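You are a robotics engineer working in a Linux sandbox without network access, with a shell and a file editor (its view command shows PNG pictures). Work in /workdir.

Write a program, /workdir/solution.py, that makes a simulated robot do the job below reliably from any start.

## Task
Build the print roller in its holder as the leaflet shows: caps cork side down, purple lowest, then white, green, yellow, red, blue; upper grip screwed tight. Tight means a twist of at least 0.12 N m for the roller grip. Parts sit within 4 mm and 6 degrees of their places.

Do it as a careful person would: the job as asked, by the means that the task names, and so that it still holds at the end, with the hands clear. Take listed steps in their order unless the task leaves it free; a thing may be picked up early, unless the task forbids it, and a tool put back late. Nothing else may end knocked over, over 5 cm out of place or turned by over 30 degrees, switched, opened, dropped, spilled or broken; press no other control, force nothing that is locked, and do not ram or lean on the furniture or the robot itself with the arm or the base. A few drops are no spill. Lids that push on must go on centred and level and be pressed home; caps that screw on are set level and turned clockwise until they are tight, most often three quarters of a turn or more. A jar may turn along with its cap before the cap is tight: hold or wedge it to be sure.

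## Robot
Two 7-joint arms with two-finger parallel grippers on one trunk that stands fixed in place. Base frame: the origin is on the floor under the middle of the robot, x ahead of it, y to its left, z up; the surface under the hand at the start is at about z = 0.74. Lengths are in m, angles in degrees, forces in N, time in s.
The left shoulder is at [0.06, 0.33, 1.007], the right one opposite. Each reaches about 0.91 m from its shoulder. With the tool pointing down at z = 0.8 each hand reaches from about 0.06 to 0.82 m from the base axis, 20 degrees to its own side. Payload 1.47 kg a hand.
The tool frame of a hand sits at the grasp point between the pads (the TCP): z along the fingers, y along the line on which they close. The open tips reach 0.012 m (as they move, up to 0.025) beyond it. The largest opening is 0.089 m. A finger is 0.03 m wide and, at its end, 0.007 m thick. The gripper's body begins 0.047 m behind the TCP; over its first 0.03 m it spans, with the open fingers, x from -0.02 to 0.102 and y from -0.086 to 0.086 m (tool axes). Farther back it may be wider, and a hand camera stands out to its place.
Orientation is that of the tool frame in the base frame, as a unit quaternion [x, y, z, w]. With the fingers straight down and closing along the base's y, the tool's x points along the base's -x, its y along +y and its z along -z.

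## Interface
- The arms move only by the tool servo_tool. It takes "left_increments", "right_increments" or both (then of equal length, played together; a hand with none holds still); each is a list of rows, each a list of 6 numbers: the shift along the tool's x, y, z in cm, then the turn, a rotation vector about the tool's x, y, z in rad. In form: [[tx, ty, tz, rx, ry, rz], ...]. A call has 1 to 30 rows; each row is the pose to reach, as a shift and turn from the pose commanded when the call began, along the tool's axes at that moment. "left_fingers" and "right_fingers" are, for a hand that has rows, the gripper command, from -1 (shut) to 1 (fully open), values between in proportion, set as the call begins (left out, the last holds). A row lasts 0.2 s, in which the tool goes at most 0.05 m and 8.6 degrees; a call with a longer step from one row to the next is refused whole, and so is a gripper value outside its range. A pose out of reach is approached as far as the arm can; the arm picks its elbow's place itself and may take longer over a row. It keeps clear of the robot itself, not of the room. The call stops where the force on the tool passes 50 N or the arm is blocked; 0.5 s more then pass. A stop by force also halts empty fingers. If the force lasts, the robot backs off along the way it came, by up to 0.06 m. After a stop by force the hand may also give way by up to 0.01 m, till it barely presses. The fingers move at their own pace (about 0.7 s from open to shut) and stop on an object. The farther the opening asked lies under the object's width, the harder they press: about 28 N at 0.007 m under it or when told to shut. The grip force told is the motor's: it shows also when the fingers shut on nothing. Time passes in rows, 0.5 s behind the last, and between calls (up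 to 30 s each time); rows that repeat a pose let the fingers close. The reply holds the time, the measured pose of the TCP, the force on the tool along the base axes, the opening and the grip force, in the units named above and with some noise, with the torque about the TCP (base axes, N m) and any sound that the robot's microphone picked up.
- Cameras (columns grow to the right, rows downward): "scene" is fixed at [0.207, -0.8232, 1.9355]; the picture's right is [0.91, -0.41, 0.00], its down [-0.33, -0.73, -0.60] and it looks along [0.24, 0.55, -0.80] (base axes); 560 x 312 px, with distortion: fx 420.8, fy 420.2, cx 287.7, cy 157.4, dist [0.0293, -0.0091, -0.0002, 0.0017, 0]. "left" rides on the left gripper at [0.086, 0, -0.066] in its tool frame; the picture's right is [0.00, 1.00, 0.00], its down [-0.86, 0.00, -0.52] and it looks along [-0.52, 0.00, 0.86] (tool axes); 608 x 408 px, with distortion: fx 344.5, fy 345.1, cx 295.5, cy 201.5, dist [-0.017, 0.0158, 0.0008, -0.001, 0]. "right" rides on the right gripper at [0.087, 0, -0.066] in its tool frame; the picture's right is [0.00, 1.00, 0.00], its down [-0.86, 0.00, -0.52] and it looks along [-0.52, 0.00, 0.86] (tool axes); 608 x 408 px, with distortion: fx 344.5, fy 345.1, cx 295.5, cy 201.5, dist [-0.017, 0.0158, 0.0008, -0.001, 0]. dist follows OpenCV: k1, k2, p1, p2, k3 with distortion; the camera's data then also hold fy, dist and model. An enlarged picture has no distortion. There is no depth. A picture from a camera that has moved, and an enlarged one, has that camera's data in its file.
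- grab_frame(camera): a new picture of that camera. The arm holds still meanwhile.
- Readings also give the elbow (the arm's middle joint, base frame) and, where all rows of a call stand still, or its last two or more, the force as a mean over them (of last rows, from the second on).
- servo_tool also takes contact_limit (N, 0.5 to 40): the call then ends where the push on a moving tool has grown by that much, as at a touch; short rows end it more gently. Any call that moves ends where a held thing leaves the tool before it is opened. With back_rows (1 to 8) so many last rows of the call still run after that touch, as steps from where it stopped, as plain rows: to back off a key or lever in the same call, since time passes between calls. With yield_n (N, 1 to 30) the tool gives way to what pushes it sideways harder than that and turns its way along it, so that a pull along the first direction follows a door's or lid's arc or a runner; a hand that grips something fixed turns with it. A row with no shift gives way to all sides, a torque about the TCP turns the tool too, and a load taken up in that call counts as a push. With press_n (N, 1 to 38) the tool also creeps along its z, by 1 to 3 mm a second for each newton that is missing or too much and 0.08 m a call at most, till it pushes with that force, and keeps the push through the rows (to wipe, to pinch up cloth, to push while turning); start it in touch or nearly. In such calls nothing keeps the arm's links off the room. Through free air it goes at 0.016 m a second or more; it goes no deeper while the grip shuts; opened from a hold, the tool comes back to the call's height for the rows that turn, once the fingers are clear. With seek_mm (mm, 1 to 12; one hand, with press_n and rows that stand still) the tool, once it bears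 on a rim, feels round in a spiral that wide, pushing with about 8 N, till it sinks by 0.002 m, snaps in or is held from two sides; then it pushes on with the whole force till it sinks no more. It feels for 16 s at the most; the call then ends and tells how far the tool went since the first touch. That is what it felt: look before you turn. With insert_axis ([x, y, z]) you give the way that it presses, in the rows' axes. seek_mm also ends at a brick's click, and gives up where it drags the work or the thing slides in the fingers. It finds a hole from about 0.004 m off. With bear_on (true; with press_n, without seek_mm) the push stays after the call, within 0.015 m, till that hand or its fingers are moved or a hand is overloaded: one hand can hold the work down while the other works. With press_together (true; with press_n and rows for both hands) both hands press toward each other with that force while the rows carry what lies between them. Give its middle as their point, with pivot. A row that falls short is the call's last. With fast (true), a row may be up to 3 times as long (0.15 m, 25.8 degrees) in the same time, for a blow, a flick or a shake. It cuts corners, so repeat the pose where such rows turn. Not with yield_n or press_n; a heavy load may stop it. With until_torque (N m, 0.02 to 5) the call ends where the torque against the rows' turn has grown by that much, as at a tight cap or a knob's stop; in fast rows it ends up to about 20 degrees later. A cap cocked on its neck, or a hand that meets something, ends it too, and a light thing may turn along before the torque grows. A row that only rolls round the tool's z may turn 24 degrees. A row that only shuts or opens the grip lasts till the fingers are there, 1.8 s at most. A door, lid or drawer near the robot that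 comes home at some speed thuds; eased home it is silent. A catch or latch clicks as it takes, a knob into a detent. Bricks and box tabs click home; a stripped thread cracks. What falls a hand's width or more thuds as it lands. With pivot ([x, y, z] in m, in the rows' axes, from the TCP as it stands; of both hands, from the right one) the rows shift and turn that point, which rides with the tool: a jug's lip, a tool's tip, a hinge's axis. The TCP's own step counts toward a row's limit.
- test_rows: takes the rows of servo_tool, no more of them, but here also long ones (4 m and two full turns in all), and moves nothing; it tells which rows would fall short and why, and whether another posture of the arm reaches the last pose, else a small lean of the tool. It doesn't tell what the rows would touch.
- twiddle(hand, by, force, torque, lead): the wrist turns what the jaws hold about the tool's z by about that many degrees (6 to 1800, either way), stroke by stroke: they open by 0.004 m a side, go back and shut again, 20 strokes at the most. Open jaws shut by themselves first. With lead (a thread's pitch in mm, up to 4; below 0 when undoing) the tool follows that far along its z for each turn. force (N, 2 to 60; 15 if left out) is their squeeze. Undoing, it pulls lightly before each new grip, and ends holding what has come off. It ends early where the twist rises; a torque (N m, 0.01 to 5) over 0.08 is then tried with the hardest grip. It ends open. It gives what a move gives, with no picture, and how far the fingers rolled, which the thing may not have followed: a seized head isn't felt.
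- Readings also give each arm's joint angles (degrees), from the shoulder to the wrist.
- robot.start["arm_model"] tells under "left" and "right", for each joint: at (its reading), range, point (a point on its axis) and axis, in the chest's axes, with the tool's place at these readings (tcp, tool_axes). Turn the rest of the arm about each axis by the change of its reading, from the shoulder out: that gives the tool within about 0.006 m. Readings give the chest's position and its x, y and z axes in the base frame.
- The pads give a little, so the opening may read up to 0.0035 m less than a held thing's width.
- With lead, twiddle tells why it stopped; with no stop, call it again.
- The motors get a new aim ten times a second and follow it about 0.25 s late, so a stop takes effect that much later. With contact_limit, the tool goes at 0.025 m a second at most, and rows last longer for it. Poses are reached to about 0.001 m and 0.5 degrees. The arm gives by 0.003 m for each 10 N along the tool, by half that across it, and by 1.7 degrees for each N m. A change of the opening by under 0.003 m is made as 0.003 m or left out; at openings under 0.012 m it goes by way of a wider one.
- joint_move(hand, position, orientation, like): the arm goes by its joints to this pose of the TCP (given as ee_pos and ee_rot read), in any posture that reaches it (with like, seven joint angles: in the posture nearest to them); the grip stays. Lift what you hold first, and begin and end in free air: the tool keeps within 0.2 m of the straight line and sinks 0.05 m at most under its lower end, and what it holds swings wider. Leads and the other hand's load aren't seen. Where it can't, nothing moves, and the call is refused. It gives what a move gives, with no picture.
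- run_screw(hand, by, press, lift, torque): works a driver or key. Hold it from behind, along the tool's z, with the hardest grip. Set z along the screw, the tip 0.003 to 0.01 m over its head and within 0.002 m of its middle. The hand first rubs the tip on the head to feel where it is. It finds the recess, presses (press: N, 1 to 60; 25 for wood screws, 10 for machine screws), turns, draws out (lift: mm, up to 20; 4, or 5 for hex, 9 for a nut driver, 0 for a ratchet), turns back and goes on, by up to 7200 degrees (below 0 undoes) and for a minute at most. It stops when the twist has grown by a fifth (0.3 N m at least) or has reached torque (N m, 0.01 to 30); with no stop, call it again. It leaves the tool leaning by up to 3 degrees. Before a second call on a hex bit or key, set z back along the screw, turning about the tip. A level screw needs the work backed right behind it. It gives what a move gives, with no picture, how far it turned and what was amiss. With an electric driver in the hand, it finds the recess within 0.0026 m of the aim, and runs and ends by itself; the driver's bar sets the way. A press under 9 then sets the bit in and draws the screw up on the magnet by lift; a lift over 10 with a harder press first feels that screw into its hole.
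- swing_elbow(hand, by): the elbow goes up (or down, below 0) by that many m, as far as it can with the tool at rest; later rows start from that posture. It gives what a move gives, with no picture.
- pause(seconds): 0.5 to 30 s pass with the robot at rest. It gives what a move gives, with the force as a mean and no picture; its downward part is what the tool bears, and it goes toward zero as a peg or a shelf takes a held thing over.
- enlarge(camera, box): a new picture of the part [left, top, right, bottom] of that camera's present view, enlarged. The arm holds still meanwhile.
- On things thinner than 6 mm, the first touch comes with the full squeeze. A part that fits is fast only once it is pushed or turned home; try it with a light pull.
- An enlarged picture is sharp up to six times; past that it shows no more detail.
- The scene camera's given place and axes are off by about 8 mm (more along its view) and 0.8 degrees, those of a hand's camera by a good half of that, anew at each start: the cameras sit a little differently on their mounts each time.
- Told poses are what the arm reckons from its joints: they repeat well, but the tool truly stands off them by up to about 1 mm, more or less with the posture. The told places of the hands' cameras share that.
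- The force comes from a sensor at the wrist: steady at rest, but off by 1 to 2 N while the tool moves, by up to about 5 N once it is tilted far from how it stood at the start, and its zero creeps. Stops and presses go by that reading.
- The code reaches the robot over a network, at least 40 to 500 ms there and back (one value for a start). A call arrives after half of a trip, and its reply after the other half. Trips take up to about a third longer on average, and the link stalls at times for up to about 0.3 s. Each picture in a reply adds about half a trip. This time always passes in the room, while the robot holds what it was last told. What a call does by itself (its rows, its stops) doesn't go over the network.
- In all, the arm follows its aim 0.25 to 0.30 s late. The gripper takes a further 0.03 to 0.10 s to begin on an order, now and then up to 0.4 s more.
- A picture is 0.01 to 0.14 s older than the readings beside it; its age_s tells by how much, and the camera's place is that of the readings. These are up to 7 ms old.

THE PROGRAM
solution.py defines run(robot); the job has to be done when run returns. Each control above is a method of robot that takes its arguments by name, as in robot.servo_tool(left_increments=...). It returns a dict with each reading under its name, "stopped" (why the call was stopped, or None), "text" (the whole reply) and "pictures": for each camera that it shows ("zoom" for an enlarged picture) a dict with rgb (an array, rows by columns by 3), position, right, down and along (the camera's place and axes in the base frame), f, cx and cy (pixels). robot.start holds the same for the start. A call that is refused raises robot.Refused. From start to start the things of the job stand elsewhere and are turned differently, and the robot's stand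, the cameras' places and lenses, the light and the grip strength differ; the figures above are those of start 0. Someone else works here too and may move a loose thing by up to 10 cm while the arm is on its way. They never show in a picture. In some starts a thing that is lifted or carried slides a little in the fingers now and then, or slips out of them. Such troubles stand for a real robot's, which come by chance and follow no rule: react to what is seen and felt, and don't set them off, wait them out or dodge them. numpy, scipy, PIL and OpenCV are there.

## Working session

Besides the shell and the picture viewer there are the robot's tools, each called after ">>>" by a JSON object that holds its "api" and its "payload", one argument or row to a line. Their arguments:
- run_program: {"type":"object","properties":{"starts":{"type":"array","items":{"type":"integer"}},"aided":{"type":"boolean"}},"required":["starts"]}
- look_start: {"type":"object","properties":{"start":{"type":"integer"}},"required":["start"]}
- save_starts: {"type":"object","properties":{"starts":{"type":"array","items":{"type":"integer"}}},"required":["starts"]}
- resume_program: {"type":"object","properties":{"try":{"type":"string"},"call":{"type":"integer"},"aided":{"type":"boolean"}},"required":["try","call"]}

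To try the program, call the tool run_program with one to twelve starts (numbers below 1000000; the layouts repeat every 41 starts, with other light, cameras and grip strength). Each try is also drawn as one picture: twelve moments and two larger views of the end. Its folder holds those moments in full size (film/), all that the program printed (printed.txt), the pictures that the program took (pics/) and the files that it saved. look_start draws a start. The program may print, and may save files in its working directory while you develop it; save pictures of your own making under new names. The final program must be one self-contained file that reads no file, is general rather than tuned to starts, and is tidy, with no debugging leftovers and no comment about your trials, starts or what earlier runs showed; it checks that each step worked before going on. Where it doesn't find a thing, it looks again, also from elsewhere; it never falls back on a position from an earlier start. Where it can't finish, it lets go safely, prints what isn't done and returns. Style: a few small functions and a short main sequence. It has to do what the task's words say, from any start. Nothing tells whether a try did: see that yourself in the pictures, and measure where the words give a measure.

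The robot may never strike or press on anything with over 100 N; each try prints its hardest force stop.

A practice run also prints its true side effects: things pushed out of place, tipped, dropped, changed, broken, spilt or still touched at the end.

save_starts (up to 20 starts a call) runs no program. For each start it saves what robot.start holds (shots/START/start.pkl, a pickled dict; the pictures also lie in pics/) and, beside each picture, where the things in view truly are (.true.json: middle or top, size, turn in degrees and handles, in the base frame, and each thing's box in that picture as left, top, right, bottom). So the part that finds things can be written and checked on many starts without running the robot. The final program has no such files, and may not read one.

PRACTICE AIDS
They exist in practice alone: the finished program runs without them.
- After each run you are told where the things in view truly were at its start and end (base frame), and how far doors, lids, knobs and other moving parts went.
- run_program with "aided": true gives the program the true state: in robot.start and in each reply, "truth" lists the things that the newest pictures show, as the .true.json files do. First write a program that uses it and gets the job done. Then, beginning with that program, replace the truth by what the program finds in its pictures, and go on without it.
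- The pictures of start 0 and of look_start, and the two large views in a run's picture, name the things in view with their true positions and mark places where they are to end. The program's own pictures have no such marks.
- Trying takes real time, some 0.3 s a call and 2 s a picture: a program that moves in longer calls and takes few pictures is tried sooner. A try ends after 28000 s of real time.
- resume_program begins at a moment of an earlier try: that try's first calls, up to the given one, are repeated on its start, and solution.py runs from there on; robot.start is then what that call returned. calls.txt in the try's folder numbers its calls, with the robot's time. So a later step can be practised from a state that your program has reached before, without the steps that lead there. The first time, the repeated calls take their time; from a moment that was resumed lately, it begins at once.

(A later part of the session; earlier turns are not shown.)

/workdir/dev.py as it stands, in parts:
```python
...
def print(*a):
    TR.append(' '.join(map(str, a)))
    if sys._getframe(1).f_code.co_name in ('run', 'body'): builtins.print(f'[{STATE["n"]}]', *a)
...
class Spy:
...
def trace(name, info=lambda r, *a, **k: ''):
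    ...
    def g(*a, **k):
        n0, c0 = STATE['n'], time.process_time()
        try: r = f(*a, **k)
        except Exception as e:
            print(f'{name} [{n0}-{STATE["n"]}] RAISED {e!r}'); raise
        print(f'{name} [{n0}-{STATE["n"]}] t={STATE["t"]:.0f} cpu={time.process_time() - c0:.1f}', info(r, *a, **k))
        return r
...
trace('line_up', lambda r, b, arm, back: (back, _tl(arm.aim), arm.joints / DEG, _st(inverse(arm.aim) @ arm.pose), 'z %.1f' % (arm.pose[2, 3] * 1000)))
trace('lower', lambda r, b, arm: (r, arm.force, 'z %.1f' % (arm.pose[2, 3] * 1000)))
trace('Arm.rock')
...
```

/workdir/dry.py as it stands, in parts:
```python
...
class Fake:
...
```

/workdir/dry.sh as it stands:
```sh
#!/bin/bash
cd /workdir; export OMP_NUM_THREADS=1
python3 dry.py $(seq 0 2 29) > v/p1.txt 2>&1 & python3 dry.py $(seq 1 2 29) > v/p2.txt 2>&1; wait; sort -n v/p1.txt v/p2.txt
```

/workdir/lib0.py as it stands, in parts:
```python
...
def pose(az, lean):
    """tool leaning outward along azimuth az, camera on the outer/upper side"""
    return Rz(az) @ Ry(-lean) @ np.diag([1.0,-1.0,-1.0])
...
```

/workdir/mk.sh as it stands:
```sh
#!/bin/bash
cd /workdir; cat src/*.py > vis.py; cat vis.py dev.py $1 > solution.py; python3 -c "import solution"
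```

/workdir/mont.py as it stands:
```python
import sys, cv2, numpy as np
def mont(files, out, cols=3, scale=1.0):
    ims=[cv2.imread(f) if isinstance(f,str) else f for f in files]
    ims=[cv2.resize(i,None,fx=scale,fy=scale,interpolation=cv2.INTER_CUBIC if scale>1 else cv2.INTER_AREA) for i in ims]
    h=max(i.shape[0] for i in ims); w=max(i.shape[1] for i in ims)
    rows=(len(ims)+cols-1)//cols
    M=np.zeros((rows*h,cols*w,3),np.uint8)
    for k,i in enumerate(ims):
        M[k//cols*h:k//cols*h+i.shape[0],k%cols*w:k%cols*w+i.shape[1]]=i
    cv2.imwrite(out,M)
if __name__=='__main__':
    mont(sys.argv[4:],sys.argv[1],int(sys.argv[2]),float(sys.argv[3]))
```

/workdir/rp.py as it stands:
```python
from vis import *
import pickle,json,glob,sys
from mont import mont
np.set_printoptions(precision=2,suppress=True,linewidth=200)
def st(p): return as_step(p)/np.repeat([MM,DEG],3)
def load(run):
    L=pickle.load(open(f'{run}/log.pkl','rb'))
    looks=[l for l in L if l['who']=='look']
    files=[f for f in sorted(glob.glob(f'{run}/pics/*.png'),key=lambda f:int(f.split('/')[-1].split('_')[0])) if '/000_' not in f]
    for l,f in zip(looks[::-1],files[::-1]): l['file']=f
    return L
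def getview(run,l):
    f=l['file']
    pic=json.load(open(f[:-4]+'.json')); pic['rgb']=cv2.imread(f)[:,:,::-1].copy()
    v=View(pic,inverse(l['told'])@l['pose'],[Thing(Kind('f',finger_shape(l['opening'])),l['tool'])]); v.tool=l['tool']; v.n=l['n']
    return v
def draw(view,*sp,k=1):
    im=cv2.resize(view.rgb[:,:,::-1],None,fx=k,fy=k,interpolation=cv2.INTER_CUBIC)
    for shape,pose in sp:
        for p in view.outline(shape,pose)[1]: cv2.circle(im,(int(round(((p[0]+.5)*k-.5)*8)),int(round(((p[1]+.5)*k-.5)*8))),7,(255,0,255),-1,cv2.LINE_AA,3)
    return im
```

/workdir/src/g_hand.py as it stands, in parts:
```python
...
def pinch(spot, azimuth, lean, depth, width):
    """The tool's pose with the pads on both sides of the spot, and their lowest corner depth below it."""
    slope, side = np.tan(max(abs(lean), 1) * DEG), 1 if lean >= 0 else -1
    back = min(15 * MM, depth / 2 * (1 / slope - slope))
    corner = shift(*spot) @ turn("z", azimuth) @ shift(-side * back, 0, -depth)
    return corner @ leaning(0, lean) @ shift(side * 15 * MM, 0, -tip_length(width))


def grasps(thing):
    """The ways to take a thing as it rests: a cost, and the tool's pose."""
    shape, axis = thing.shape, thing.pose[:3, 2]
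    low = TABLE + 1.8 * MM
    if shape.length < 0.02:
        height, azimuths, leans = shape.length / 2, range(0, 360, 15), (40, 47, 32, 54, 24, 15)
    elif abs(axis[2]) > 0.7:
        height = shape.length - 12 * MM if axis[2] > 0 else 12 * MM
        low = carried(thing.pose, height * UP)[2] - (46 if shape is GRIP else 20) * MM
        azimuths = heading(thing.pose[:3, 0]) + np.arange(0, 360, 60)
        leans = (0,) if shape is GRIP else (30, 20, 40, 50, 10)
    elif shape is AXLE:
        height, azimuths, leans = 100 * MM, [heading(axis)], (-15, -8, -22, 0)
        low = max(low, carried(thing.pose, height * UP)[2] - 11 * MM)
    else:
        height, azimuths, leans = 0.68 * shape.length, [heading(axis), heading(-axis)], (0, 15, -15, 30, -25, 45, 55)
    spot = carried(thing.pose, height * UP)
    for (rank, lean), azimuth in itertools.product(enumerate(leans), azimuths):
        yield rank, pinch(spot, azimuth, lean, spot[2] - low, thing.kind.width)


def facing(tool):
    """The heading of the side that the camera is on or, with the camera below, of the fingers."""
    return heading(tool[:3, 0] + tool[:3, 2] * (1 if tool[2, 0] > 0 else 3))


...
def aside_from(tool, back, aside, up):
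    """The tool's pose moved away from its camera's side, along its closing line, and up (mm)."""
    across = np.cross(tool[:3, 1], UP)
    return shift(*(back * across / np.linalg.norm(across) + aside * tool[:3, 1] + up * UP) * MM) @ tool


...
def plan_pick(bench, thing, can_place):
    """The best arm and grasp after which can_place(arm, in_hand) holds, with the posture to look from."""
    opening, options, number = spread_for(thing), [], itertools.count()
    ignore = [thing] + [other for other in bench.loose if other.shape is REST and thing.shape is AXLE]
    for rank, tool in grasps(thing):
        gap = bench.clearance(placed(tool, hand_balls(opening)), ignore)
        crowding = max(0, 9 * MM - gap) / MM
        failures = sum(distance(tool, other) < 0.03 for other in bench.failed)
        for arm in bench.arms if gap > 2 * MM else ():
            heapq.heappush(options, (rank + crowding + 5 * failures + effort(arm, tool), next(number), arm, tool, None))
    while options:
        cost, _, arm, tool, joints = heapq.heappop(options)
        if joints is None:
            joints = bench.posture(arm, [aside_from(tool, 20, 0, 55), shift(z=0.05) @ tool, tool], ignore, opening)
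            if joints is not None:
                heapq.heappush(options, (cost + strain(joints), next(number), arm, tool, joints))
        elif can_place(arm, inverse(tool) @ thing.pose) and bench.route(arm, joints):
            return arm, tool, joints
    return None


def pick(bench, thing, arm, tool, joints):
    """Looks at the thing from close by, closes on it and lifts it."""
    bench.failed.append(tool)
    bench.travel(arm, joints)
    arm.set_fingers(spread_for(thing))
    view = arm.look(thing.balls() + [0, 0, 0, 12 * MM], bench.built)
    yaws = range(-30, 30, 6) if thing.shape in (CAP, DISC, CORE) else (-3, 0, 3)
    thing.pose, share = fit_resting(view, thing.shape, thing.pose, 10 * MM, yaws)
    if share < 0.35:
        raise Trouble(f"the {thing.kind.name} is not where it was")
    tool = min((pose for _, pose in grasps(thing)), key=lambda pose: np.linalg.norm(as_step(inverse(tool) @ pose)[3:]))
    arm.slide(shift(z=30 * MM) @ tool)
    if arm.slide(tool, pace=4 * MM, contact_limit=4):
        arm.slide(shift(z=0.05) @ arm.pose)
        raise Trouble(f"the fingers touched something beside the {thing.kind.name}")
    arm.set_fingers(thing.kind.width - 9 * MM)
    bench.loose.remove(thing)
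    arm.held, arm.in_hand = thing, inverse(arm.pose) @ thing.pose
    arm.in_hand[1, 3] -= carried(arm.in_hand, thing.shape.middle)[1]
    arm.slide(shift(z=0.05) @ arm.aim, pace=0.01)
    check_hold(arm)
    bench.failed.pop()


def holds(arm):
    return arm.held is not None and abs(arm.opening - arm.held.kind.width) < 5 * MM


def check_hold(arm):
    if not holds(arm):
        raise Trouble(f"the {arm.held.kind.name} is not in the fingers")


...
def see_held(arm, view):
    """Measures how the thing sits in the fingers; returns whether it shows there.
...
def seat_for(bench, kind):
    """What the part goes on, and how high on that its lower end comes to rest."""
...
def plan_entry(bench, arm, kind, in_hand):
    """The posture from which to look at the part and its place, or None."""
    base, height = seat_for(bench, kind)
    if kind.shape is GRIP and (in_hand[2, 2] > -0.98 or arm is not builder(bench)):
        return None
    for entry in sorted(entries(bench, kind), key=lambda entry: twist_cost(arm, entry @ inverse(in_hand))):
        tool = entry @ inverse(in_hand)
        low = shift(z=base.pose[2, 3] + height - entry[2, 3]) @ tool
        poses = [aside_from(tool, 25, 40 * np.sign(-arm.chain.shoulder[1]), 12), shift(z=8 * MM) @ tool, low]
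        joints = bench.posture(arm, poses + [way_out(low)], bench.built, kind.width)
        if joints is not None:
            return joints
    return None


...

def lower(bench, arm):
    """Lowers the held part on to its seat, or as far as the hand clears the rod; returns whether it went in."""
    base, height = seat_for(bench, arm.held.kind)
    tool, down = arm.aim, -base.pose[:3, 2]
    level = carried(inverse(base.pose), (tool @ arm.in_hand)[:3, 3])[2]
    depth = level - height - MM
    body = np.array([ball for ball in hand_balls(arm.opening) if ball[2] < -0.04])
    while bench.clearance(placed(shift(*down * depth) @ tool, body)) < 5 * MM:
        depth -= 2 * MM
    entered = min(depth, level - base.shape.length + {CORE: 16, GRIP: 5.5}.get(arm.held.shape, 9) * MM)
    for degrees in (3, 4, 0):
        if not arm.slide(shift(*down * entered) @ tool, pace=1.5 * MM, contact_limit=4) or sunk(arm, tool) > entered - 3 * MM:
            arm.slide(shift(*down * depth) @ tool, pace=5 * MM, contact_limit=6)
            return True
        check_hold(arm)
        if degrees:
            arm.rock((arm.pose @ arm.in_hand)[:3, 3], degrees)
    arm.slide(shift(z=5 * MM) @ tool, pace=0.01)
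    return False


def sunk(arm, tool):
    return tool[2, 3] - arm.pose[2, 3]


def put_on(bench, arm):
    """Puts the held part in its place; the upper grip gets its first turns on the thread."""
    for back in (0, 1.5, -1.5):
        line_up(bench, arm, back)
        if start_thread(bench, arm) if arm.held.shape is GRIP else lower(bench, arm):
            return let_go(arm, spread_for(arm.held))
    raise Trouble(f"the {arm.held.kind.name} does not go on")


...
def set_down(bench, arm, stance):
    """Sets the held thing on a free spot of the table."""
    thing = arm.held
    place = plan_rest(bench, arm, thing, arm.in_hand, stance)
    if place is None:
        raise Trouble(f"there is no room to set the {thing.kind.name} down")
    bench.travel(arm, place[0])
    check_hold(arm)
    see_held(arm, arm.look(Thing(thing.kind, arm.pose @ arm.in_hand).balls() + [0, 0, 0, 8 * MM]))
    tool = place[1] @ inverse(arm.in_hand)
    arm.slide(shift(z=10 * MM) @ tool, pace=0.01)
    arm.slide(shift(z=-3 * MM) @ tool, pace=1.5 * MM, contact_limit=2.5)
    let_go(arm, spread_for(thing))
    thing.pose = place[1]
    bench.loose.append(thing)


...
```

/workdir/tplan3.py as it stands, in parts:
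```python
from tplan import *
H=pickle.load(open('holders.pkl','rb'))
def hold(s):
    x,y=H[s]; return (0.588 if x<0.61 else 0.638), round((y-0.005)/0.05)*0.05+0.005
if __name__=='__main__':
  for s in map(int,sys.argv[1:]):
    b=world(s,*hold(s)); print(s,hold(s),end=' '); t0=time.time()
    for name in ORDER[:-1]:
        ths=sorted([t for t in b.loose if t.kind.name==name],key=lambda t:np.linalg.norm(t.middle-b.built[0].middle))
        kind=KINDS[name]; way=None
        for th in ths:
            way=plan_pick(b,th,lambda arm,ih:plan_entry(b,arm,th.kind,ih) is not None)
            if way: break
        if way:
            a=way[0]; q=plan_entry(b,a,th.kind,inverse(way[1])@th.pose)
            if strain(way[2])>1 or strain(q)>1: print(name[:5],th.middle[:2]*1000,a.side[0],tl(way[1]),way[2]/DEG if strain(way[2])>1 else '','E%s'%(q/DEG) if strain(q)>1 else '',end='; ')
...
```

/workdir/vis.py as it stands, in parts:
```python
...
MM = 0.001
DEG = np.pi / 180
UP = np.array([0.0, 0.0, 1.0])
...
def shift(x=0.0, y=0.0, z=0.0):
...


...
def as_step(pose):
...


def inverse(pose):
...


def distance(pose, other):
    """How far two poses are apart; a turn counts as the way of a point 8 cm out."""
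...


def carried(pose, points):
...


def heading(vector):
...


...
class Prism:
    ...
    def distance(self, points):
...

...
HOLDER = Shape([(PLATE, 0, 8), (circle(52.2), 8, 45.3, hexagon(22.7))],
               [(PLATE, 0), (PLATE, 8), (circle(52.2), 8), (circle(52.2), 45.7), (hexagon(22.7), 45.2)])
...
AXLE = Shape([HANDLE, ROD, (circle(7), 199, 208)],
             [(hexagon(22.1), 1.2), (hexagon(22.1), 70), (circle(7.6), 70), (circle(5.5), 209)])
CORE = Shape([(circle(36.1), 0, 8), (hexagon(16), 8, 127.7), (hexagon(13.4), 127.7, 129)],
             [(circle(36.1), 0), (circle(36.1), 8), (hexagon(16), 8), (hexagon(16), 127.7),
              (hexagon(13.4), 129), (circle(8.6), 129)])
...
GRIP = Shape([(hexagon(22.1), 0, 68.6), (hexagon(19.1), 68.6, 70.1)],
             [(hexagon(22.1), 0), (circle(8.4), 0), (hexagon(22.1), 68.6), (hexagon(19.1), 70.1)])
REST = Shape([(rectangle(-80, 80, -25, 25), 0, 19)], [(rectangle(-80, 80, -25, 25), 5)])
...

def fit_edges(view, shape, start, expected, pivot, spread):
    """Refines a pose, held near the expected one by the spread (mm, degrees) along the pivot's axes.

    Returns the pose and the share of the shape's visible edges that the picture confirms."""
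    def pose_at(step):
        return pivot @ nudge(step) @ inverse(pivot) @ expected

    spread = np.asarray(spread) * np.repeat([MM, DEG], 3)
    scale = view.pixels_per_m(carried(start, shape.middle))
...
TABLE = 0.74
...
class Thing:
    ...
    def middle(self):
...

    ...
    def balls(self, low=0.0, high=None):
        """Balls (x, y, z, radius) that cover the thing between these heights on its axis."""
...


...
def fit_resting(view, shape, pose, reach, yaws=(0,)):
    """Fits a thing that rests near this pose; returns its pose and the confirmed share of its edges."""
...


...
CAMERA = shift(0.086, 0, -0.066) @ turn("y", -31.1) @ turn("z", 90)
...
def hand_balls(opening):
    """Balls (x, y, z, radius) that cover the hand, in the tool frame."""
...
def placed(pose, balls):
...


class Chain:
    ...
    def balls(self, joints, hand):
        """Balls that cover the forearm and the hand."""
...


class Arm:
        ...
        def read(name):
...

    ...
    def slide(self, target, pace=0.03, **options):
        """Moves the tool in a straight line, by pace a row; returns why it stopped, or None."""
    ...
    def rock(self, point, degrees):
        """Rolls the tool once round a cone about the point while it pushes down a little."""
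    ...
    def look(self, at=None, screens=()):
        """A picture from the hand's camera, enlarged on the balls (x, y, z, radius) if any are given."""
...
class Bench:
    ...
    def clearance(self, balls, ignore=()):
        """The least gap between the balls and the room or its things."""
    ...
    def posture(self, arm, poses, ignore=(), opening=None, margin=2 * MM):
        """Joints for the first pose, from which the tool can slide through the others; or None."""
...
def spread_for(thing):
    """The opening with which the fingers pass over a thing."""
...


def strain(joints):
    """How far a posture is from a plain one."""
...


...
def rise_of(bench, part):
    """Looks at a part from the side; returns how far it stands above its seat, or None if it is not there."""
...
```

```bash
cd /workdir && for s in 17 18; do echo "### $s"; grep -E -A14 "FAULT (core|upper grip/up)" runs/028_start$s/trace.txt | cut -c1-220; grep -E "!.*50|start_thread|weigh|lower.*z 10" runs/028_start$s/trace.txt | cut -c1-200| tail; done
```

```text
### 17
FAULT core
pick [123-133] RAISED Trouble('the core is not in the fingers')
Setback: the core is not in the fingers.
   fit rise_of #141 share 0.71 [ 0.8 -0.7  0.5 -0.3  0.4  0.1]
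   fit rise_of #141 share 0.30 [-2.9 -1.  -5.2 -0.4  0.2  2.7]
rise_of [137-141] t=294 cpu=0.3 ('core', None)
Bench.survey [141-157] t=317 cpu=19.6 axle r(0.558,0.224|0.85) core(0.720,-0.007|0.73) upper (0.612,-0.374|0.81) purple(0.565,-0.146|0.80) white (0.425,0.370|0.62) green (0.733,0.081|0.74) yellow(0.657,0.092|0.69) red ca
== core at call 157
plan_pick [157-157] t=317 cpu=0.1 ('core', ('left', 'az -56 lean 30', array([ 14.3,  34.6,  10.7,  86.9,  18.1,  35. , -46.9])))
   fit pick #161 share 0.95 [-0.1  0.1  0.2 -0.1  0.1 -1.8]
pick [157-165] t=350 cpu=0.3 (array([719.8,  -6.8, 804.7]), 'opening 16.1')
   fit see_held #169 share 0.90 [ 0.1 -0.3 -0.5 -0.  -0.1 -0.2]
   fit see_base #169 share 0.74 [ 1.1  0.2  0.   0.2  0.1 -0. ]
line_up [165-175] t=362 cpu=0.3 (0, 'az 0 lean 30', array([ 24.2,   1.9,   9. , 105. , -22. ,  49.7,  44. ]), array([ 0.1, -0.3, -0.2,  0. ,  0. , -0.2]), 'z 1085.9')
lower [175-177] t=370 cpu=0.0 (True, array([0.4, 0.2, 0. ]), 'z 945.6')
--
FAULT upper grip/upright
pick [477-487] t=937 cpu=0.2 (array([459.9, 122.2, 775.8]), 'opening 22.0')
   fit see_held #490 share 0.20 [ 0.  -0.7  0.   0.  -0.1 -0.4]
line_up [487-490] RAISED Trouble('the upper grip does not show in the fingers')
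Setback: the upper grip does not show in the fingers.
   fit see_held #493 share 0.44 [ 0.  -0.   0.   0.3  0.  -1.8]
  ! 494 servo_tool stopped in row 4 (left hand): the force on the tool passed its limit at 50 N (the readings []
  ! 495 servo_tool stopped in row 3 (left hand): the force on the tool changed by as much as was asked; the c []
set_down [491-497] t=950 cpu=0.1 [640.  300.  775.1]
   fit rise_of #502 share 0.94 [ 0.2  0.1 -0.5 -0.1 -0.1 -0.5]
   fit rise_of #502 share 0.21 [ 1.  -2.6  1.7  1.2  0.6  6.4]
rise_of [500-502] t=958 cpu=0.2 ('upper grip', None)
Bench.survey [502-517] t=978 cpu=14.1 axle r(0.557,0.224|0.86) upper (0.642,0.301|0.42) foot [ 790. -620.] [810. 290.] wall 0.620
== upper grip at call 517
   fit find_hole #520 share 0.58 [-0.   0.  -0.2  0.  -0.   0.2]
  ! 494 servo_tool stopped in row 4 (left hand): the force on the tool passed its limit at 50 N (the readings []
Arm.weigh [533-534] t=1012 cpu=0.0 0.5
Arm.weigh [538-539] t=1020 cpu=0.0 1.9
start_thread [533-542] t=1051 cpu=0.1 True
### 18
FAULT core
pick [116-126] RAISED Trouble('the core is not in the fingers')
Setback: the core is not in the fingers.
   fit rise_of #132 share 0.76 [ 0.6 -0.5  0.4 -0.1  0.1  0.6]
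   fit rise_of #132 share 0.21 [-3.3  0.9 -5.3 -0.2  1.   1.1]
rise_of [130-132] t=277 cpu=0.2 ('core', None)
Bench.survey [132-148] t=301 cpu=21.0 axle r(0.596,0.193|0.79) core(0.728,-0.222|0.65) upper (0.605,-0.138|0.62) purple(0.547,-0.053|0.84) white (0.707,-0.006|0.72) green (0.541,-0.269|0.76) yellow(0.686,0.302|0.90) red 
== core at call 148
plan_pick [148-148] t=301 cpu=0.0 ('core', ('right', 'az 20 lean 20', array([  5.1,  23.7,   3. , 100.2,   5.1,  36.7, -16.1])))
   fit pick #151 share 0.89 [-0.3 -0.   0.1 -0.1  0.1 -0.9]
pick [148-155] t=332 cpu=0.3 (array([ 728. , -222. ,  804.5]), 'opening 16.1')
   fit see_held #157 share 0.93 [ 0.2 -0.6 -0.1 -0.4  0.1  0. ]
   fit see_base #157 share 0.50 [ 0.2 -0.  -0.   0.2  0.3 -0. ]
line_up [155-161] t=340 cpu=0.2 (0, 'az 60 lean 20', array([ 25.3,  19.7,   9.5,  78.5,   6.4,  64.4, -27.7]), array([-0.2, -0.1,  0.1, -0. , -0.2, -0.2]), 'z 1085.2')
  ! 162 servo_tool stopped in row 6 (right hand): the force on the tool changed by as much as was asked; the  []
--
FAULT upper grip/upright
pick [506-516] t=992 cpu=0.2 (array([459.9, 123.3, 776.3]), 'opening 22.1')
   fit see_held #519 share 0.37 [ 0.  -0.9  0.   0.1  0.1 -1.5]
line_up [516-519] RAISED Trouble('the upper grip does not show in the fingers')
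Setback: the upper grip does not show in the fingers.
   fit see_held #522 share 0.35 [ 0.  -0.8 -0.  -0.1  0.  -2. ]
  ! 524 servo_tool stopped in row 7 (left hand): the force on the tool changed by as much as was asked; the c []
set_down [520-526] t=1006 cpu=0.1 [580.  300.  775.1]
   fit rise_of #531 share 0.87 [ 0.1  0.3 -0.3  0.1 -0.1 -0. ]
   fit rise_of #531 share 0.25 [ 1.2 -3.2  1.8  0.8 -0.4  2.5]
rise_of [529-531] t=1013 cpu=0.3 ('upper grip', None)
Bench.survey [531-546] t=1036 cpu=15.3 axle r(0.595,0.195|0.85) upper (0.582,0.301|0.41) foot [ 760. -620.] [800. 340.] wall 0.620
== upper grip at call 546
   fit find_hole #549 share 0.58 [ 0.1  0.  -0.1  0.   0.  -0.2]
   fit find_hole #549 share 0.00 [ 0.  0. -0. -0.  0. -0.]
  ! 502 servo_tool stopped in row 9 (right hand): the force on the tool changed by as much as was asked; the  []
Arm.weigh [560-561] t=1070 cpu=0.0 0.3
Arm.weigh [565-566] t=1079 cpu=0.0 1.7
start_thread [560-569] t=1110 cpu=0.1 True
```

```bash
cd /workdir && python3 mont.py v/m.png 2 1 runs/028_start16/fit_057.jpg runs/028_start16/fit_090.jpg runs/028_start16/fit_098.jpg runs/028_start16/fit_112.jpg runs/028_start19/fit_082.jpg runs/028_start19/fit_049.jpg
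```

```text
(no output)
```

View /workdir/v/m.png

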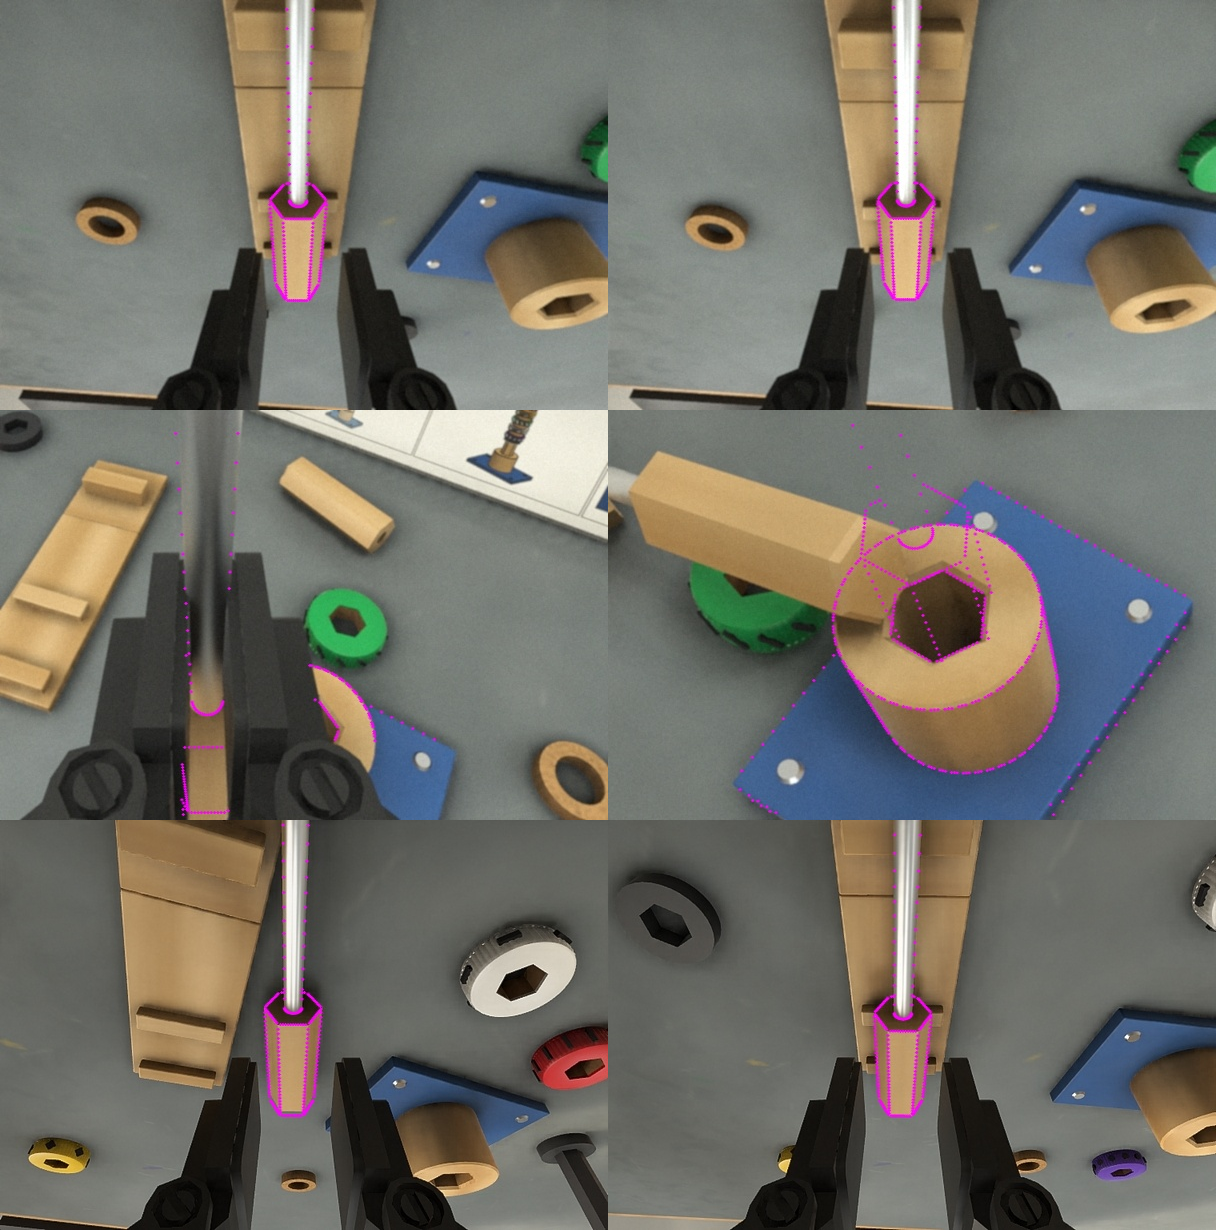

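```bash
cd /workdir && python3 - <<'E'
import glob,re
for f in sorted(glob.glob('runs/02[5-8]_*/trace.txt')):
    L=open(f).read().split('\n'); on=False; out=[]
    for l in L:
        if l.startswith('== '): on=l.startswith('== axle')
        if on and re.search('see_held|see_base|^line_up|rock|^lower|^rise_of.*float',l):
            l=re.sub(r'#\d+|\[\d+-\d+\] t=\d+ cpu=[\d.]+|array|fit |share |np.float64','',l); l=re.sub(r'\s+',' ',l)
            if 'line_up' in l: l=l[:l.find(']')]
            out.append(l)
    print(f[5:16],' |'.join(out))
E
```

```text
025_start7/  see_held 0.82 [-0.7 0.1 0. 0. 0.1 0.3] | see_base 1.00 [-1.3 1.1 -0.2 0. 0. -0.1] |line_up ('az -30 lean 75', ([ 33.1, 39. , 8.2, 128.5, 12. , -63.6, -7.7 |lower (True, ([-0.6, -1.1, -2.1])) |rise_of ('axle', (1.9))
025_start8/  see_held 0.83 [-0.5 0.8 -0.1 -0.1 0.1 -0. ] | see_base 0.96 [-1.2 0.5 -0.1 0. 0. -0.1] |line_up ('az -30 lean 75', ([ 3.2, 32.8, 4. , 145.3, -22.9, -72.4, -1.2 |lower (True, ([ 0. , -0.3, -0.9])) |rise_of ('axle', (1.3))
026_start10  see_held 0.68 [-0.6 0.3 -0.3 0.2 0. -0.5] | see_base 0.95 [-3.1 0.5 -0.2 -0. -0. 0. ] |line_up ('az 29 lean 75', ([ 44.8, 28.9, 6. , 113.1, -89.9, 74.2, 139.9 |lower (True, ([ 3.9, -0.5, 2.5])) |rise_of ('axle', (1.8))
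026_start11  see_held 0.74 [-0.6 -0.4 -0.1 -0.1 0.1 0. ] | see_base 0.99 [-0.1 0.3 0. -0. 0. -0.1] |line_up ('az -30 lean 75', ([ 18.6, 34.9, 7.8, 139.7, -3.6, -69.3, -4.5 |lower (True, ([-0.5, 0.4, -0.9])) |rise_of ('axle', (1.0))
026_start12  see_held 0.72 [-0.6 0.6 -1.5 0.3 2.2 -0.3] | see_base 0.99 [-1.5 -0.5 0.1 -0. 0. -0.1] |line_up ('az -30 lean 73', ([ 18.4, 32.8, 7.5, 140.4, -4.4, -65.5, -3.9 |Arm.rock  |lower (True, ([ 0.3, -0.2, -1.1])) |rise_of ('axle', (0.9))
026_start13  see_held 0.75 [-1.9 -0.1 -1.3 -0. 2.6 -0.1] | see_base 1.00 [-2.1 1.6 -0.1 0. 0. -0.1] |line_up ('az -30 lean 72', ([ 33.5, 36.5, 7.3, 129.3, 11.9, -58.9, -7.3 |Arm.rock  |lower (True, ([ 3.4, -3.6, 3.2])) |rise_of ('axle', (1.2))
026_start14  see_held 0.73 [-0.9 -0.6 -0.1 0.1 0.2 0.2] | see_base 1.00 [-0.4 -0.3 -0.1 0. 0. -0.1] |line_up ('az -30 lean 75', ([ 39.5, 41.9, 7.2, 120.8, 17.9, -59.5, -10.2 |lower (True, ([ 0.7, -0.8, -0.9])) |rise_of ('axle', (1.5))
026_start15  see_held 0.73 [-0.7 1.1 -1.2 -0.1 1.8 0. ] | see_base 0.93 [-1.9 -0.1 -0.1 -0. 0. -0.1] |line_up ('az -30 lean 73', ([ 17. , 33.2, 9.2, 140.1, -3.8, -66. , -4.8 |lower (True, ([ 1.1, -0.5, -0.2])) |rise_of ('axle', (1.0))
026_start7/  see_held 0.82 [-0.4 0.3 -1. 0.1 0.1 0.5] | see_base 1.00 [-0.9 0.6 -0.1 0. 0. -0.1] |line_up ('az -30 lean 75', ([ 32.8, 38.9, 8. , 128.3, 11. , -62.9, -7.2 |lower (True, ([-0.7, -1.2, -1.9])) |rise_of ('axle', (1.6))
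026_start9/  see_held 0.76 [-1.8 -0.3 -0.9 -0.1 0.1 0.5] | see_base 1.00 [-1. 1.2 -0.1 0. 0. -0.1] |line_up ('az -30 lean 75', ([ 32.4, 38.6, 9. , 128.3, 12.2, -62.4, -8.3 |lower (True, ([ 0.5, 0.6, -0.4])) |rise_of ('axle', (1.1))
028_start16  see_held 0.51 [-1.2 0.7 -1. 0.2 2.3 -0.7] | see_base 0.94 [-2.5 -1.1 0. 0. 0. -0.1] |line_up (0, 'az 29 lean 73', ([ 43. , 28. , 7.3, 113.1, -89.1, 72.7, 138.1 |Arm.rock  |Arm.rock  |lower (True, ([1.2, 0.7, 0.5]), 'z 892.7')
028_start17  see_held 0.57 [-0.8 -0.4 -0.8 -0.2 0.8 0.7] | see_base 1.00 [-2.6 1.9 -0.1 0. 0. -0.2] |line_up (0, 'az -29 lean 74', ([ 16.8, 34.1, 9.7, 140.3, -3.4, -67.8, -4.7 |Arm.rock  |Arm.rock  |lower (False, ([-0.3, 0.2, 0.1]), 'z 907.9') | see_held 0.71 [-1.8 -0.2 -1.1 -0.2 3.8 -0.1] | see_base 1.00 [-0.2 -0. -0. 0. 0. -0.1] |line_up (1.5, 'az -29 lean 70', ([ 17.4, 30. , 8.8, 141.5, -3.6, -61.3, -3.5 |Arm.rock  |lower (True, ([ 2.6, -0.4, 3.4]), 'z 860.0') |rise_of ('axle', (1.6))
028_start18  see_held 0.58 [-1. -1.5 -1. 0.1 -0.1 1.2] | see_base 1.00 [-2.1 0.2 -0. 0. 0. 0. ] |line_up (0, 'az 31 lean 78', ([ 46.7, 30.9, 5.2, 112.6, -91.4, 77.7, 143.5 |Arm.rock  |lower (True, ([-0.8, 0.2, -1. ]), 'z 855.0') |rise_of ('axle', (1.0))
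028_start19 
```

```bash
cd /workdir && cat > t14.py <<'E'
from rp import *
import os
ims=[]
for run in ['026_start10','026_start12','026_start13','028_start17','028_start18','025_start7']:
    run='runs/'+run; L=load(run)
    for i,l in enumerate(L):
        if l['who']=='look' and l['held'] and l['held'][0]=='axle':
            v=getview(run,l); f=L[i+1]; g=L[i+2]
            im=draw(v,(AXLE,v.tool@l['held'][1]),(HOLDER,g['expected']))
            cv2.putText(im,run[5:],(5,20),0,0.6,(0,255,255),1); ims.append(im); break
mont(ims,'v/m.png',2,1)
E
python3 t14.py
```

```text
(no output)
```

View /workdir/v/m.png

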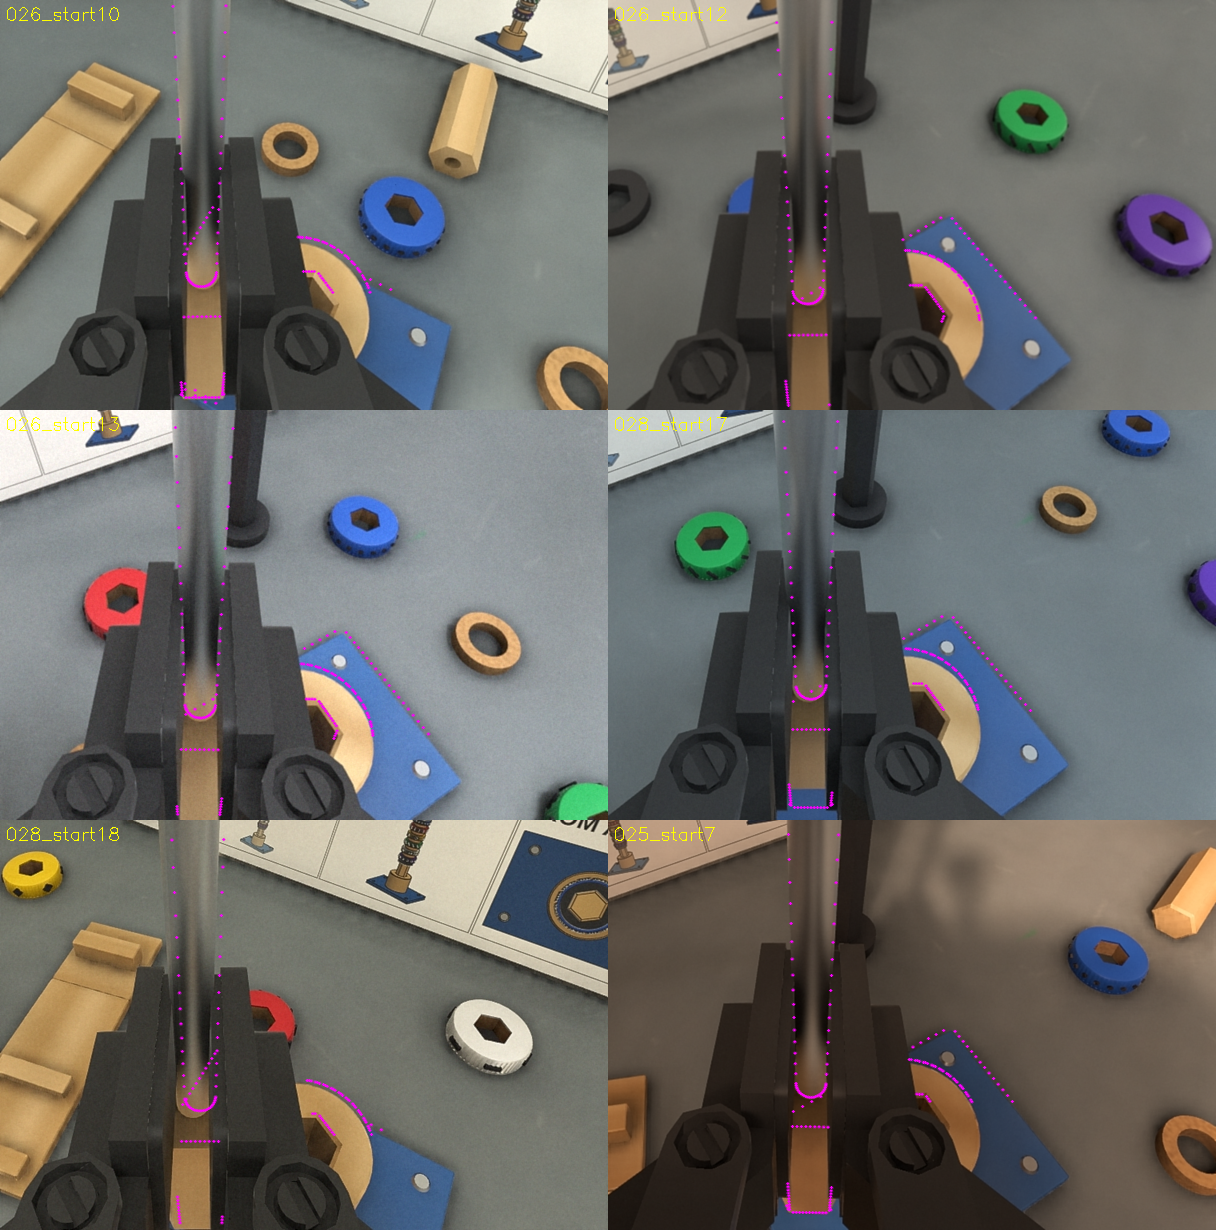

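```bash
cd /workdir && python3 - <<'E'
p='/workdir/src/g_hand.py'; s=open(p).read()
a=s.index('def grasps(thing):'); b=s.index('def facing(tool):')
s=s[:a]+'''def grasps(thing):
    """The ways to take a thing as it rests: a cost, and the tool's pose."""
    shape, axis = thing.shape, thing.pose[:3, 2]
    if shape.length < 0.02:
        heights, depth, azimuths, leans = [shape.length / 2], 1, range(0, 360, 15), (40, 47, 32, 54, 24, 15)
    elif abs(axis[2]) > 0.7:
        heights, depth = [shape.length - 12 * MM if axis[2] > 0 else 12 * MM], (46 if shape is GRIP else 20) * MM
        azimuths = heading(thing.pose[:3, 0]) + np.arange(0, 360, 60)
        leans = (0,) if shape is GRIP else (30, 20, 40, 50, 10)
    elif shape is AXLE:
        heights, depth, azimuths, leans = np.array([96, 89, 115]) * MM, 11 * MM, [heading(axis)], (-23, -16, -8, 0)
    else:
        heights, depth = [0.68 * shape.length], 1
        azimuths, leans = [heading(axis), heading(-axis)], (0, 15, -15, 30, -25, 45, 55)
    for (rank, (height, lean)), azimuth in itertools.product(enumerate(itertools.product(heights, leans)), azimuths):
        spot = carried(thing.pose, height * UP)
        yield rank, pinch(spot, azimuth, lean, min(depth, spot[2] - TABLE - 1.8 * MM), thing.kind.width)


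'''+s[b:]
s=s.replace('''    ignore = [thing] + [other for other in bench.loose if other.shape is REST and thing.shape is AXLE]
''','''    on_rest = thing.shape is AXLE and thing.middle[2] > TABLE + 16 * MM
    ignore = [thing] + [other for other in bench.loose if other.shape is REST and on_rest]
''')
s=s.replace('''    tool = min((pose for _, pose in grasps(thing)), key=lambda pose: np.linalg.norm(as_step(inverse(tool) @ pose)[3:]))
''','''    tool = min((pose for _, pose in grasps(thing)), key=lambda pose: distance(pose, shift(*thing.middle - before) @ tool))
''')
s=s.replace('''    thing.pose, share = fit_resting(view, thing.shape, thing.pose, 10 * MM, yaws)
''','''    before = thing.middle
    thing.pose, share = fit_resting(view, thing.shape, thing.pose, 10 * MM, yaws)
''')
a=s.index('def lower(bench, arm):'); b=s.index('def put_on(bench, arm):')
s=s[:a]+'''def lower(bench, arm):
    """Lowers the held part on to its seat, or as far as the hand clears the rod; returns whether it got there."""
    base, height = seat_for(bench, arm.held.kind)
    tool, down = arm.aim, -base.pose[:3, 2]
    level = carried(inverse(base.pose), (tool @ arm.in_hand)[:3, 3])[2]
    entered = level - base.shape.length + {CORE: 16, GRIP: 5.5}.get(arm.held.shape, 9) * MM
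    depth = entered if arm.held.shape is GRIP else level - height - MM
    body = np.array([ball for ball in hand_balls(arm.opening) if ball[2] < -0.04])
    while bench.clearance(placed(shift(*down * depth) @ tool, body)) < 5 * MM:
        depth -= 2 * MM
    for degrees in (3, 4, 0):
        if not arm.slide(shift(*down * min(entered, depth)) @ tool, pace=1.5 * MM, contact_limit=4) and depth > entered:
            arm.slide(shift(*down * depth) @ tool, pace=5 * MM, contact_limit=6)
        check_hold(arm)
        if tool[2, 3] - arm.pose[2, 3] > max(depth - 5 * MM, 5.3 * MM):
            return True
        if degrees:
            arm.rock((arm.pose @ arm.in_hand)[:3, 3], degrees)
    arm.slide(shift(z=5 * MM) @ tool, pace=0.01)
    return False


'''+s[b:]
s=s.replace('''        poses = [aside_from(tool, 25, 40 * np.sign(-arm.chain.shoulder[1]), 12), shift(z=8 * MM) @ tool, low]
''','''        aside = (55 if kind.shape is AXLE else 40) * np.sign(-arm.chain.shoulder[1])
        poses = [aside_from(tool, 25, aside, 12), shift(z=8 * MM) @ tool, low]
''')
s=s.replace('''    see_held(arm, arm.look(Thing(thing.kind, arm.pose @ arm.in_hand).balls() + [0, 0, 0, 8 * MM]))
    tool = place[1] @ inverse(arm.in_hand)
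    arm.slide(shift(z=10 * MM) @ tool, pace=0.01)
''','''    see_held(arm, arm.look(Thing(thing.kind, arm.pose @ arm.in_hand).balls() + [0, 0, 0, 8 * MM]))
    tool = place[1] @ inverse(arm.in_hand)
    arm.slide(shift(z=8 * MM) @ tool, pace=4 * MM, contact_limit=3) or \\
''')
open(p,'w').write(s)
E
grep -n -A8 "see_held(arm, arm.look" src/g_hand.py
```

```text
365:    see_held(arm, arm.look(Thing(thing.kind, arm.pose @ arm.in_hand).balls() + [0, 0, 0, 8 * MM]))
366-    tool = place[1] @ inverse(arm.in_hand)
367-    arm.slide(shift(z=8 * MM) @ tool, pace=4 * MM, contact_limit=3) or \
368-    arm.slide(shift(z=-3 * MM) @ tool, pace=1.5 * MM, contact_limit=2.5)
369-    let_go(arm, spread_for(thing))
370-    thing.pose = place[1]
371-    bench.loose.append(thing)
372-
373-
```

```bash
cd /workdir && python3 - <<'E'
p='/workdir/src/g_hand.py'; s=open(p).read()
s=s.replace('''    arm.slide(shift(z=8 * MM) @ tool, pace=4 * MM, contact_limit=3) or \\
    arm.slide(shift(z=-3 * MM) @ tool, pace=1.5 * MM, contact_limit=2.5)
''','''    if not arm.slide(shift(z=8 * MM) @ tool, pace=4 * MM, contact_limit=4):
        arm.slide(shift(z=-3 * MM) @ tool, pace=1.5 * MM, contact_limit=2.5)
''')
s=s.replace('''        check_hold(arm)
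        if tool[2, 3] - arm.pose[2, 3] > max(depth - 5 * MM, 5.3 * MM):
''','''        if tool[2, 3] - arm.pose[2, 3] > max(depth - 5 * MM, 5.3 * MM) or not holds(arm):
''')
s=s.replace('''"""Lowers the held part on to its seat, or as far as the hand clears the rod; returns whether it got there."""''','''"""Lowers the held part on to its seat, or as far as the hand clears the rod; returns False if it sticks."""''')
open(p,'w').write(s)
p='/workdir/dev.py'; s=open(p).read()
s=s.replace("trace('lower', lambda r, b, arm: (r, arm.force, 'z %.1f' % (arm.pose[2, 3] * 1000)))","trace('lower', lambda r, b, arm: (r, arm.force, 'z %.1f' % (arm.pose[2, 3] * 1000), 'lag %.1f' % ((arm.pose - arm.aim)[2, 3] * 1000)))")
open(p,'w').write(s)
E
./mk.sh; cat > t15.py <<'E'
import dry,sys,vis
from dry import *
_pe=vis.line_up
def lu(b,arm,back):
    r=_pe(b,arm,back)
    end=carried(inverse(CAMERA),arm.in_hand[:3,3])
    print(n,arm.side,'lean',round(np.degrees(np.arccos(-arm.pose[2,2]))),'az',round(facing(arm.pose)),arm.joints/DEG,'end angle',round(np.degrees(np.arctan2(end[1],end[2])),1)); raise SystemExit
vis.line_up=lu
for n in range(30):
    r=Fake(n)
    try: run(r)
    except SystemExit: pass
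E
python3 t15.py
```

```text
0 left lean 74 az -30 [ 23.  40.   7. 126.  -0. -60.  -5.] end angle 27.4
1 left lean 74 az -30 [ 17.  35.   9. 140.  -4. -68.  -5.] end angle 27.4
2 left lean 74 az -30 [  4.  37.  12. 134. -16. -63.  -4.] end angle 27.4
3 left lean 74 az -30 [ 33.  39.   8. 128.  12. -62.  -8.] end angle 27.4
4 left lean 74 az -30 [ 23.  40.   7. 126.  -0. -59.  -5.] end angle 27.4
5 left lean 74 az -30 [ 17.  35.   9. 140.  -4. -68.  -5.] end angle 27.4
6 left lean 74 az 30 [ 44.  29.   6. 113. -90.  74. 140.] end angle 27.4
7 left lean 74 az -30 [ 33.  39.   8. 128.  12. -62.  -8.] end angle 27.4
8 left lean 74 az -30 [  3.  33.   4. 145. -23. -71.  -1.] end angle 27.4
9 left lean 74 az -30 [ 33.  39.   8. 128.  12. -62.  -8.] end angle 27.4
10 left lean 74 az 30 [ 44.  29.   6. 113. -90.  74. 140.] end angle 27.4
11 left lean 74 az -30 [ 17.  35.   9. 140.  -4. -68.  -5.] end angle 27.4
12 left lean 74 az -30 [ 17.  35.   9. 140.  -4. -68.  -5.] end angle 27.4
13 left lean 74 az -30 [ 33.  39.   8. 128.  12. -62.  -8.] end angle 27.4
14 left lean 74 az -30 [ 39.  42.   8. 120.  19. -59. -11.] end angle 27.4
15 left lean 74 az -30 [ 17.  35.   9. 140.  -4. -68.  -5.] end angle 27.4
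16 left lean 74 az 30 [ 44.  29.   6. 113. -90.  74. 140.] end angle 27.4
17 left lean 74 az -30 [ 17.  35.   9. 140.  -4. -68.  -5.] end angle 27.4
18 left lean 74 az -30 [ 17.  35.   9. 140.  -4. -68.  -5.] end angle 27.4
19 left lean 74 az -30 [  3.  33.   4. 145. -23. -71.  -1.] end angle 27.4
20 left lean 74 az -30 [ 23.  40.   7. 126.  -0. -59.  -5.] end angle 27.4
21 left lean 74 az -30 [ 17.  35.   9. 140.  -4. -68.  -5.] end angle 27.4
22 left lean 74 az -30 [ 23.  40.   7. 126.  -0. -59.  -5.] end angle 27.4
23 left lean 74 az -30 [ 17.  35.   9. 140.  -4. -68.  -5.] end angle 27.4
24 left lean 74 az -30 [  4.  37.  12. 134. -16. -63.  -4.] end angle 27.4
25 left lean 74 az -30 [ 33.  39.   8. 128.  12. -62.  -8.] end angle 27.4
26 left lean 74 az -30 [ 17.  35.   9. 140.  -4. -68.  -5.] end angle 27.4
27 left lean 74 az -30 [ 26.  36.   8. 135.   4. -65.  -6.] end angle 27.4
28 left lean 74 az -30 [  4.  37.  12. 134. -16. -63.  -4.] end angle 27.4
29 left lean 74 az -30 [ 17.  35.   9. 140.  -4. -68.  -5.] end angle 27.4
```

```bash
cd /workdir && cat > t16.py <<'E'
import dry,sys,vis
from dry import *
_pp=vis.plan_pick
def pp(b,t,c):
    for rank,tool in grasps(t):
        arm=b.arms[0]; ig=[t]+[o for o in b.loose if o.shape is REST]; op=spread_for(t)
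        j=b.posture(arm,[aside_from(tool, 20, 0, 55), shift(z=0.05) @ tool, tool],ig,op)
        end=carried(inverse(CAMERA),(inverse(tool)@t.pose)[:3,3])
        print(rank,round(b.clearance(placed(tool, hand_balls(op)), ig)*1000,1),j is not None and (j/DEG,round(strain(j),1)),c(arm,inverse(tool)@t.pose),round(np.degrees(np.arctan2(end[1],end[2])),1))
    raise SystemExit
vis.plan_pick=pp
for n in (1,6):
    r=Fake(n)
    try: run(r)
    except SystemExit: pass
E
python3 t16.py
```

```text
0 21.2 (array([ 9., 43.,  2., 76.,  4., 84., 14.]), np.float64(0.0)) True 23.7
1 20.9 (array([10., 36.,  2., 86.,  3., 73., 14.]), np.float64(0.0)) True 27.4
2 20.4 (array([10., 29.,  2., 98.,  1., 60., 16.]), np.float64(0.0)) True 31.3
3 19.8 (array([ 11.,  24.,   2., 109.,  -1.,  47.,  18.]), np.float64(0.0)) True 35.2
4 21.2 (array([ 9., 41.,  2., 78.,  4., 83., 14.]), np.float64(0.0)) True 23.3
5 20.9 (array([10., 35.,  2., 89.,  3., 72., 14.]), np.float64(0.0)) True 26.9
6 20.4 (array([ 10.,  28.,   2., 100.,   1.,  59.,  16.]), np.float64(0.0)) True 30.6
7 19.8 (array([ 11.,  23.,   2., 111.,  -1.,  47.,  18.]), np.float64(0.0)) True 34.4
8 21.2 (array([ 9., 47.,  2., 68.,  4., 87., 13.]), np.float64(0.0)) True 24.7
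9 20.9 (array([ 9., 40.,  2., 80.,  3., 75., 14.]), np.float64(0.0)) True 28.7
10 20.4 (array([10., 33.,  2., 93.,  1., 62., 15.]), np.float64(0.0)) True 32.9
11 19.8 (array([ 11.,  27.,   2., 104.,  -1.,  49.,  17.]), np.float64(0.0)) True 37.3
0 21.2 (array([ 8., 42.,  2., 78.,  5., 83., 15.]), np.float64(0.0)) True 23.7
1 20.9 (array([ 9., 35.,  2., 88.,  4., 72., 15.]), np.float64(0.0)) True 27.4
2 20.4 (array([ 10.,  29.,   2., 100.,   2.,  59.,  17.]), np.float64(0.0)) True 31.3
3 19.8 (array([ 11.,  23.,   2., 110.,  -1.,  47.,  19.]), np.float64(0.0)) True 35.2
4 21.2 (array([ 8., 40.,  2., 80.,  5., 82., 15.]), np.float64(0.0)) True 23.3
5 20.9 (array([ 9., 34.,  2., 90.,  4., 71., 15.]), np.float64(0.0)) True 26.9
6 20.4 (array([ 10.,  27.,   2., 101.,   2.,  59.,  17.]), np.float64(0.0)) True 30.6
7 19.8 (array([ 11.,  22.,   2., 112.,  -1.,  46.,  20.]), np.float64(0.0)) True 34.4
8 21.2 (array([ 8., 46.,  2., 70.,  5., 86., 14.]), np.float64(0.0)) True 24.7
9 20.9 (array([ 9., 39.,  2., 82.,  3., 75., 15.]), np.float64(0.0)) True 28.7
10 20.4 (array([ 9., 32.,  2., 94.,  1., 61., 16.]), np.float64(0.0)) True 32.9
11 19.8 (array([ 10.,  26.,   2., 105.,  -1.,  49.,  19.]), np.float64(0.0)) True 37.3
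```

```bash
cd /workdir && sed -i 's/(1 if tool\[2, 0\] > 0 else 3))/(1 if tool[2, 0] > 0 else 1.7))/; s/"""The heading of the side that the camera is on or, with the camera below, of the fingers."""/"""The heading of the side that the camera is on or, with the camera well below, of the fingers."""/' src/g_hand.py && ./mk.sh && python3 t15.py | awk '{print $2,$3,$4,$5,$6,$NF}' | sort | uniq -c; ./dry.sh | grep -v '\[\] \[\] OK'
```

```text
     21 left lean 67 az -30 23.7
      3 left lean 67 az 30 23.7
      6 left lean 74 az -30 27.4
14 299 6 ['views 7/8'] [] OK
29 304 6 ['short:let_go'] [] OK
```

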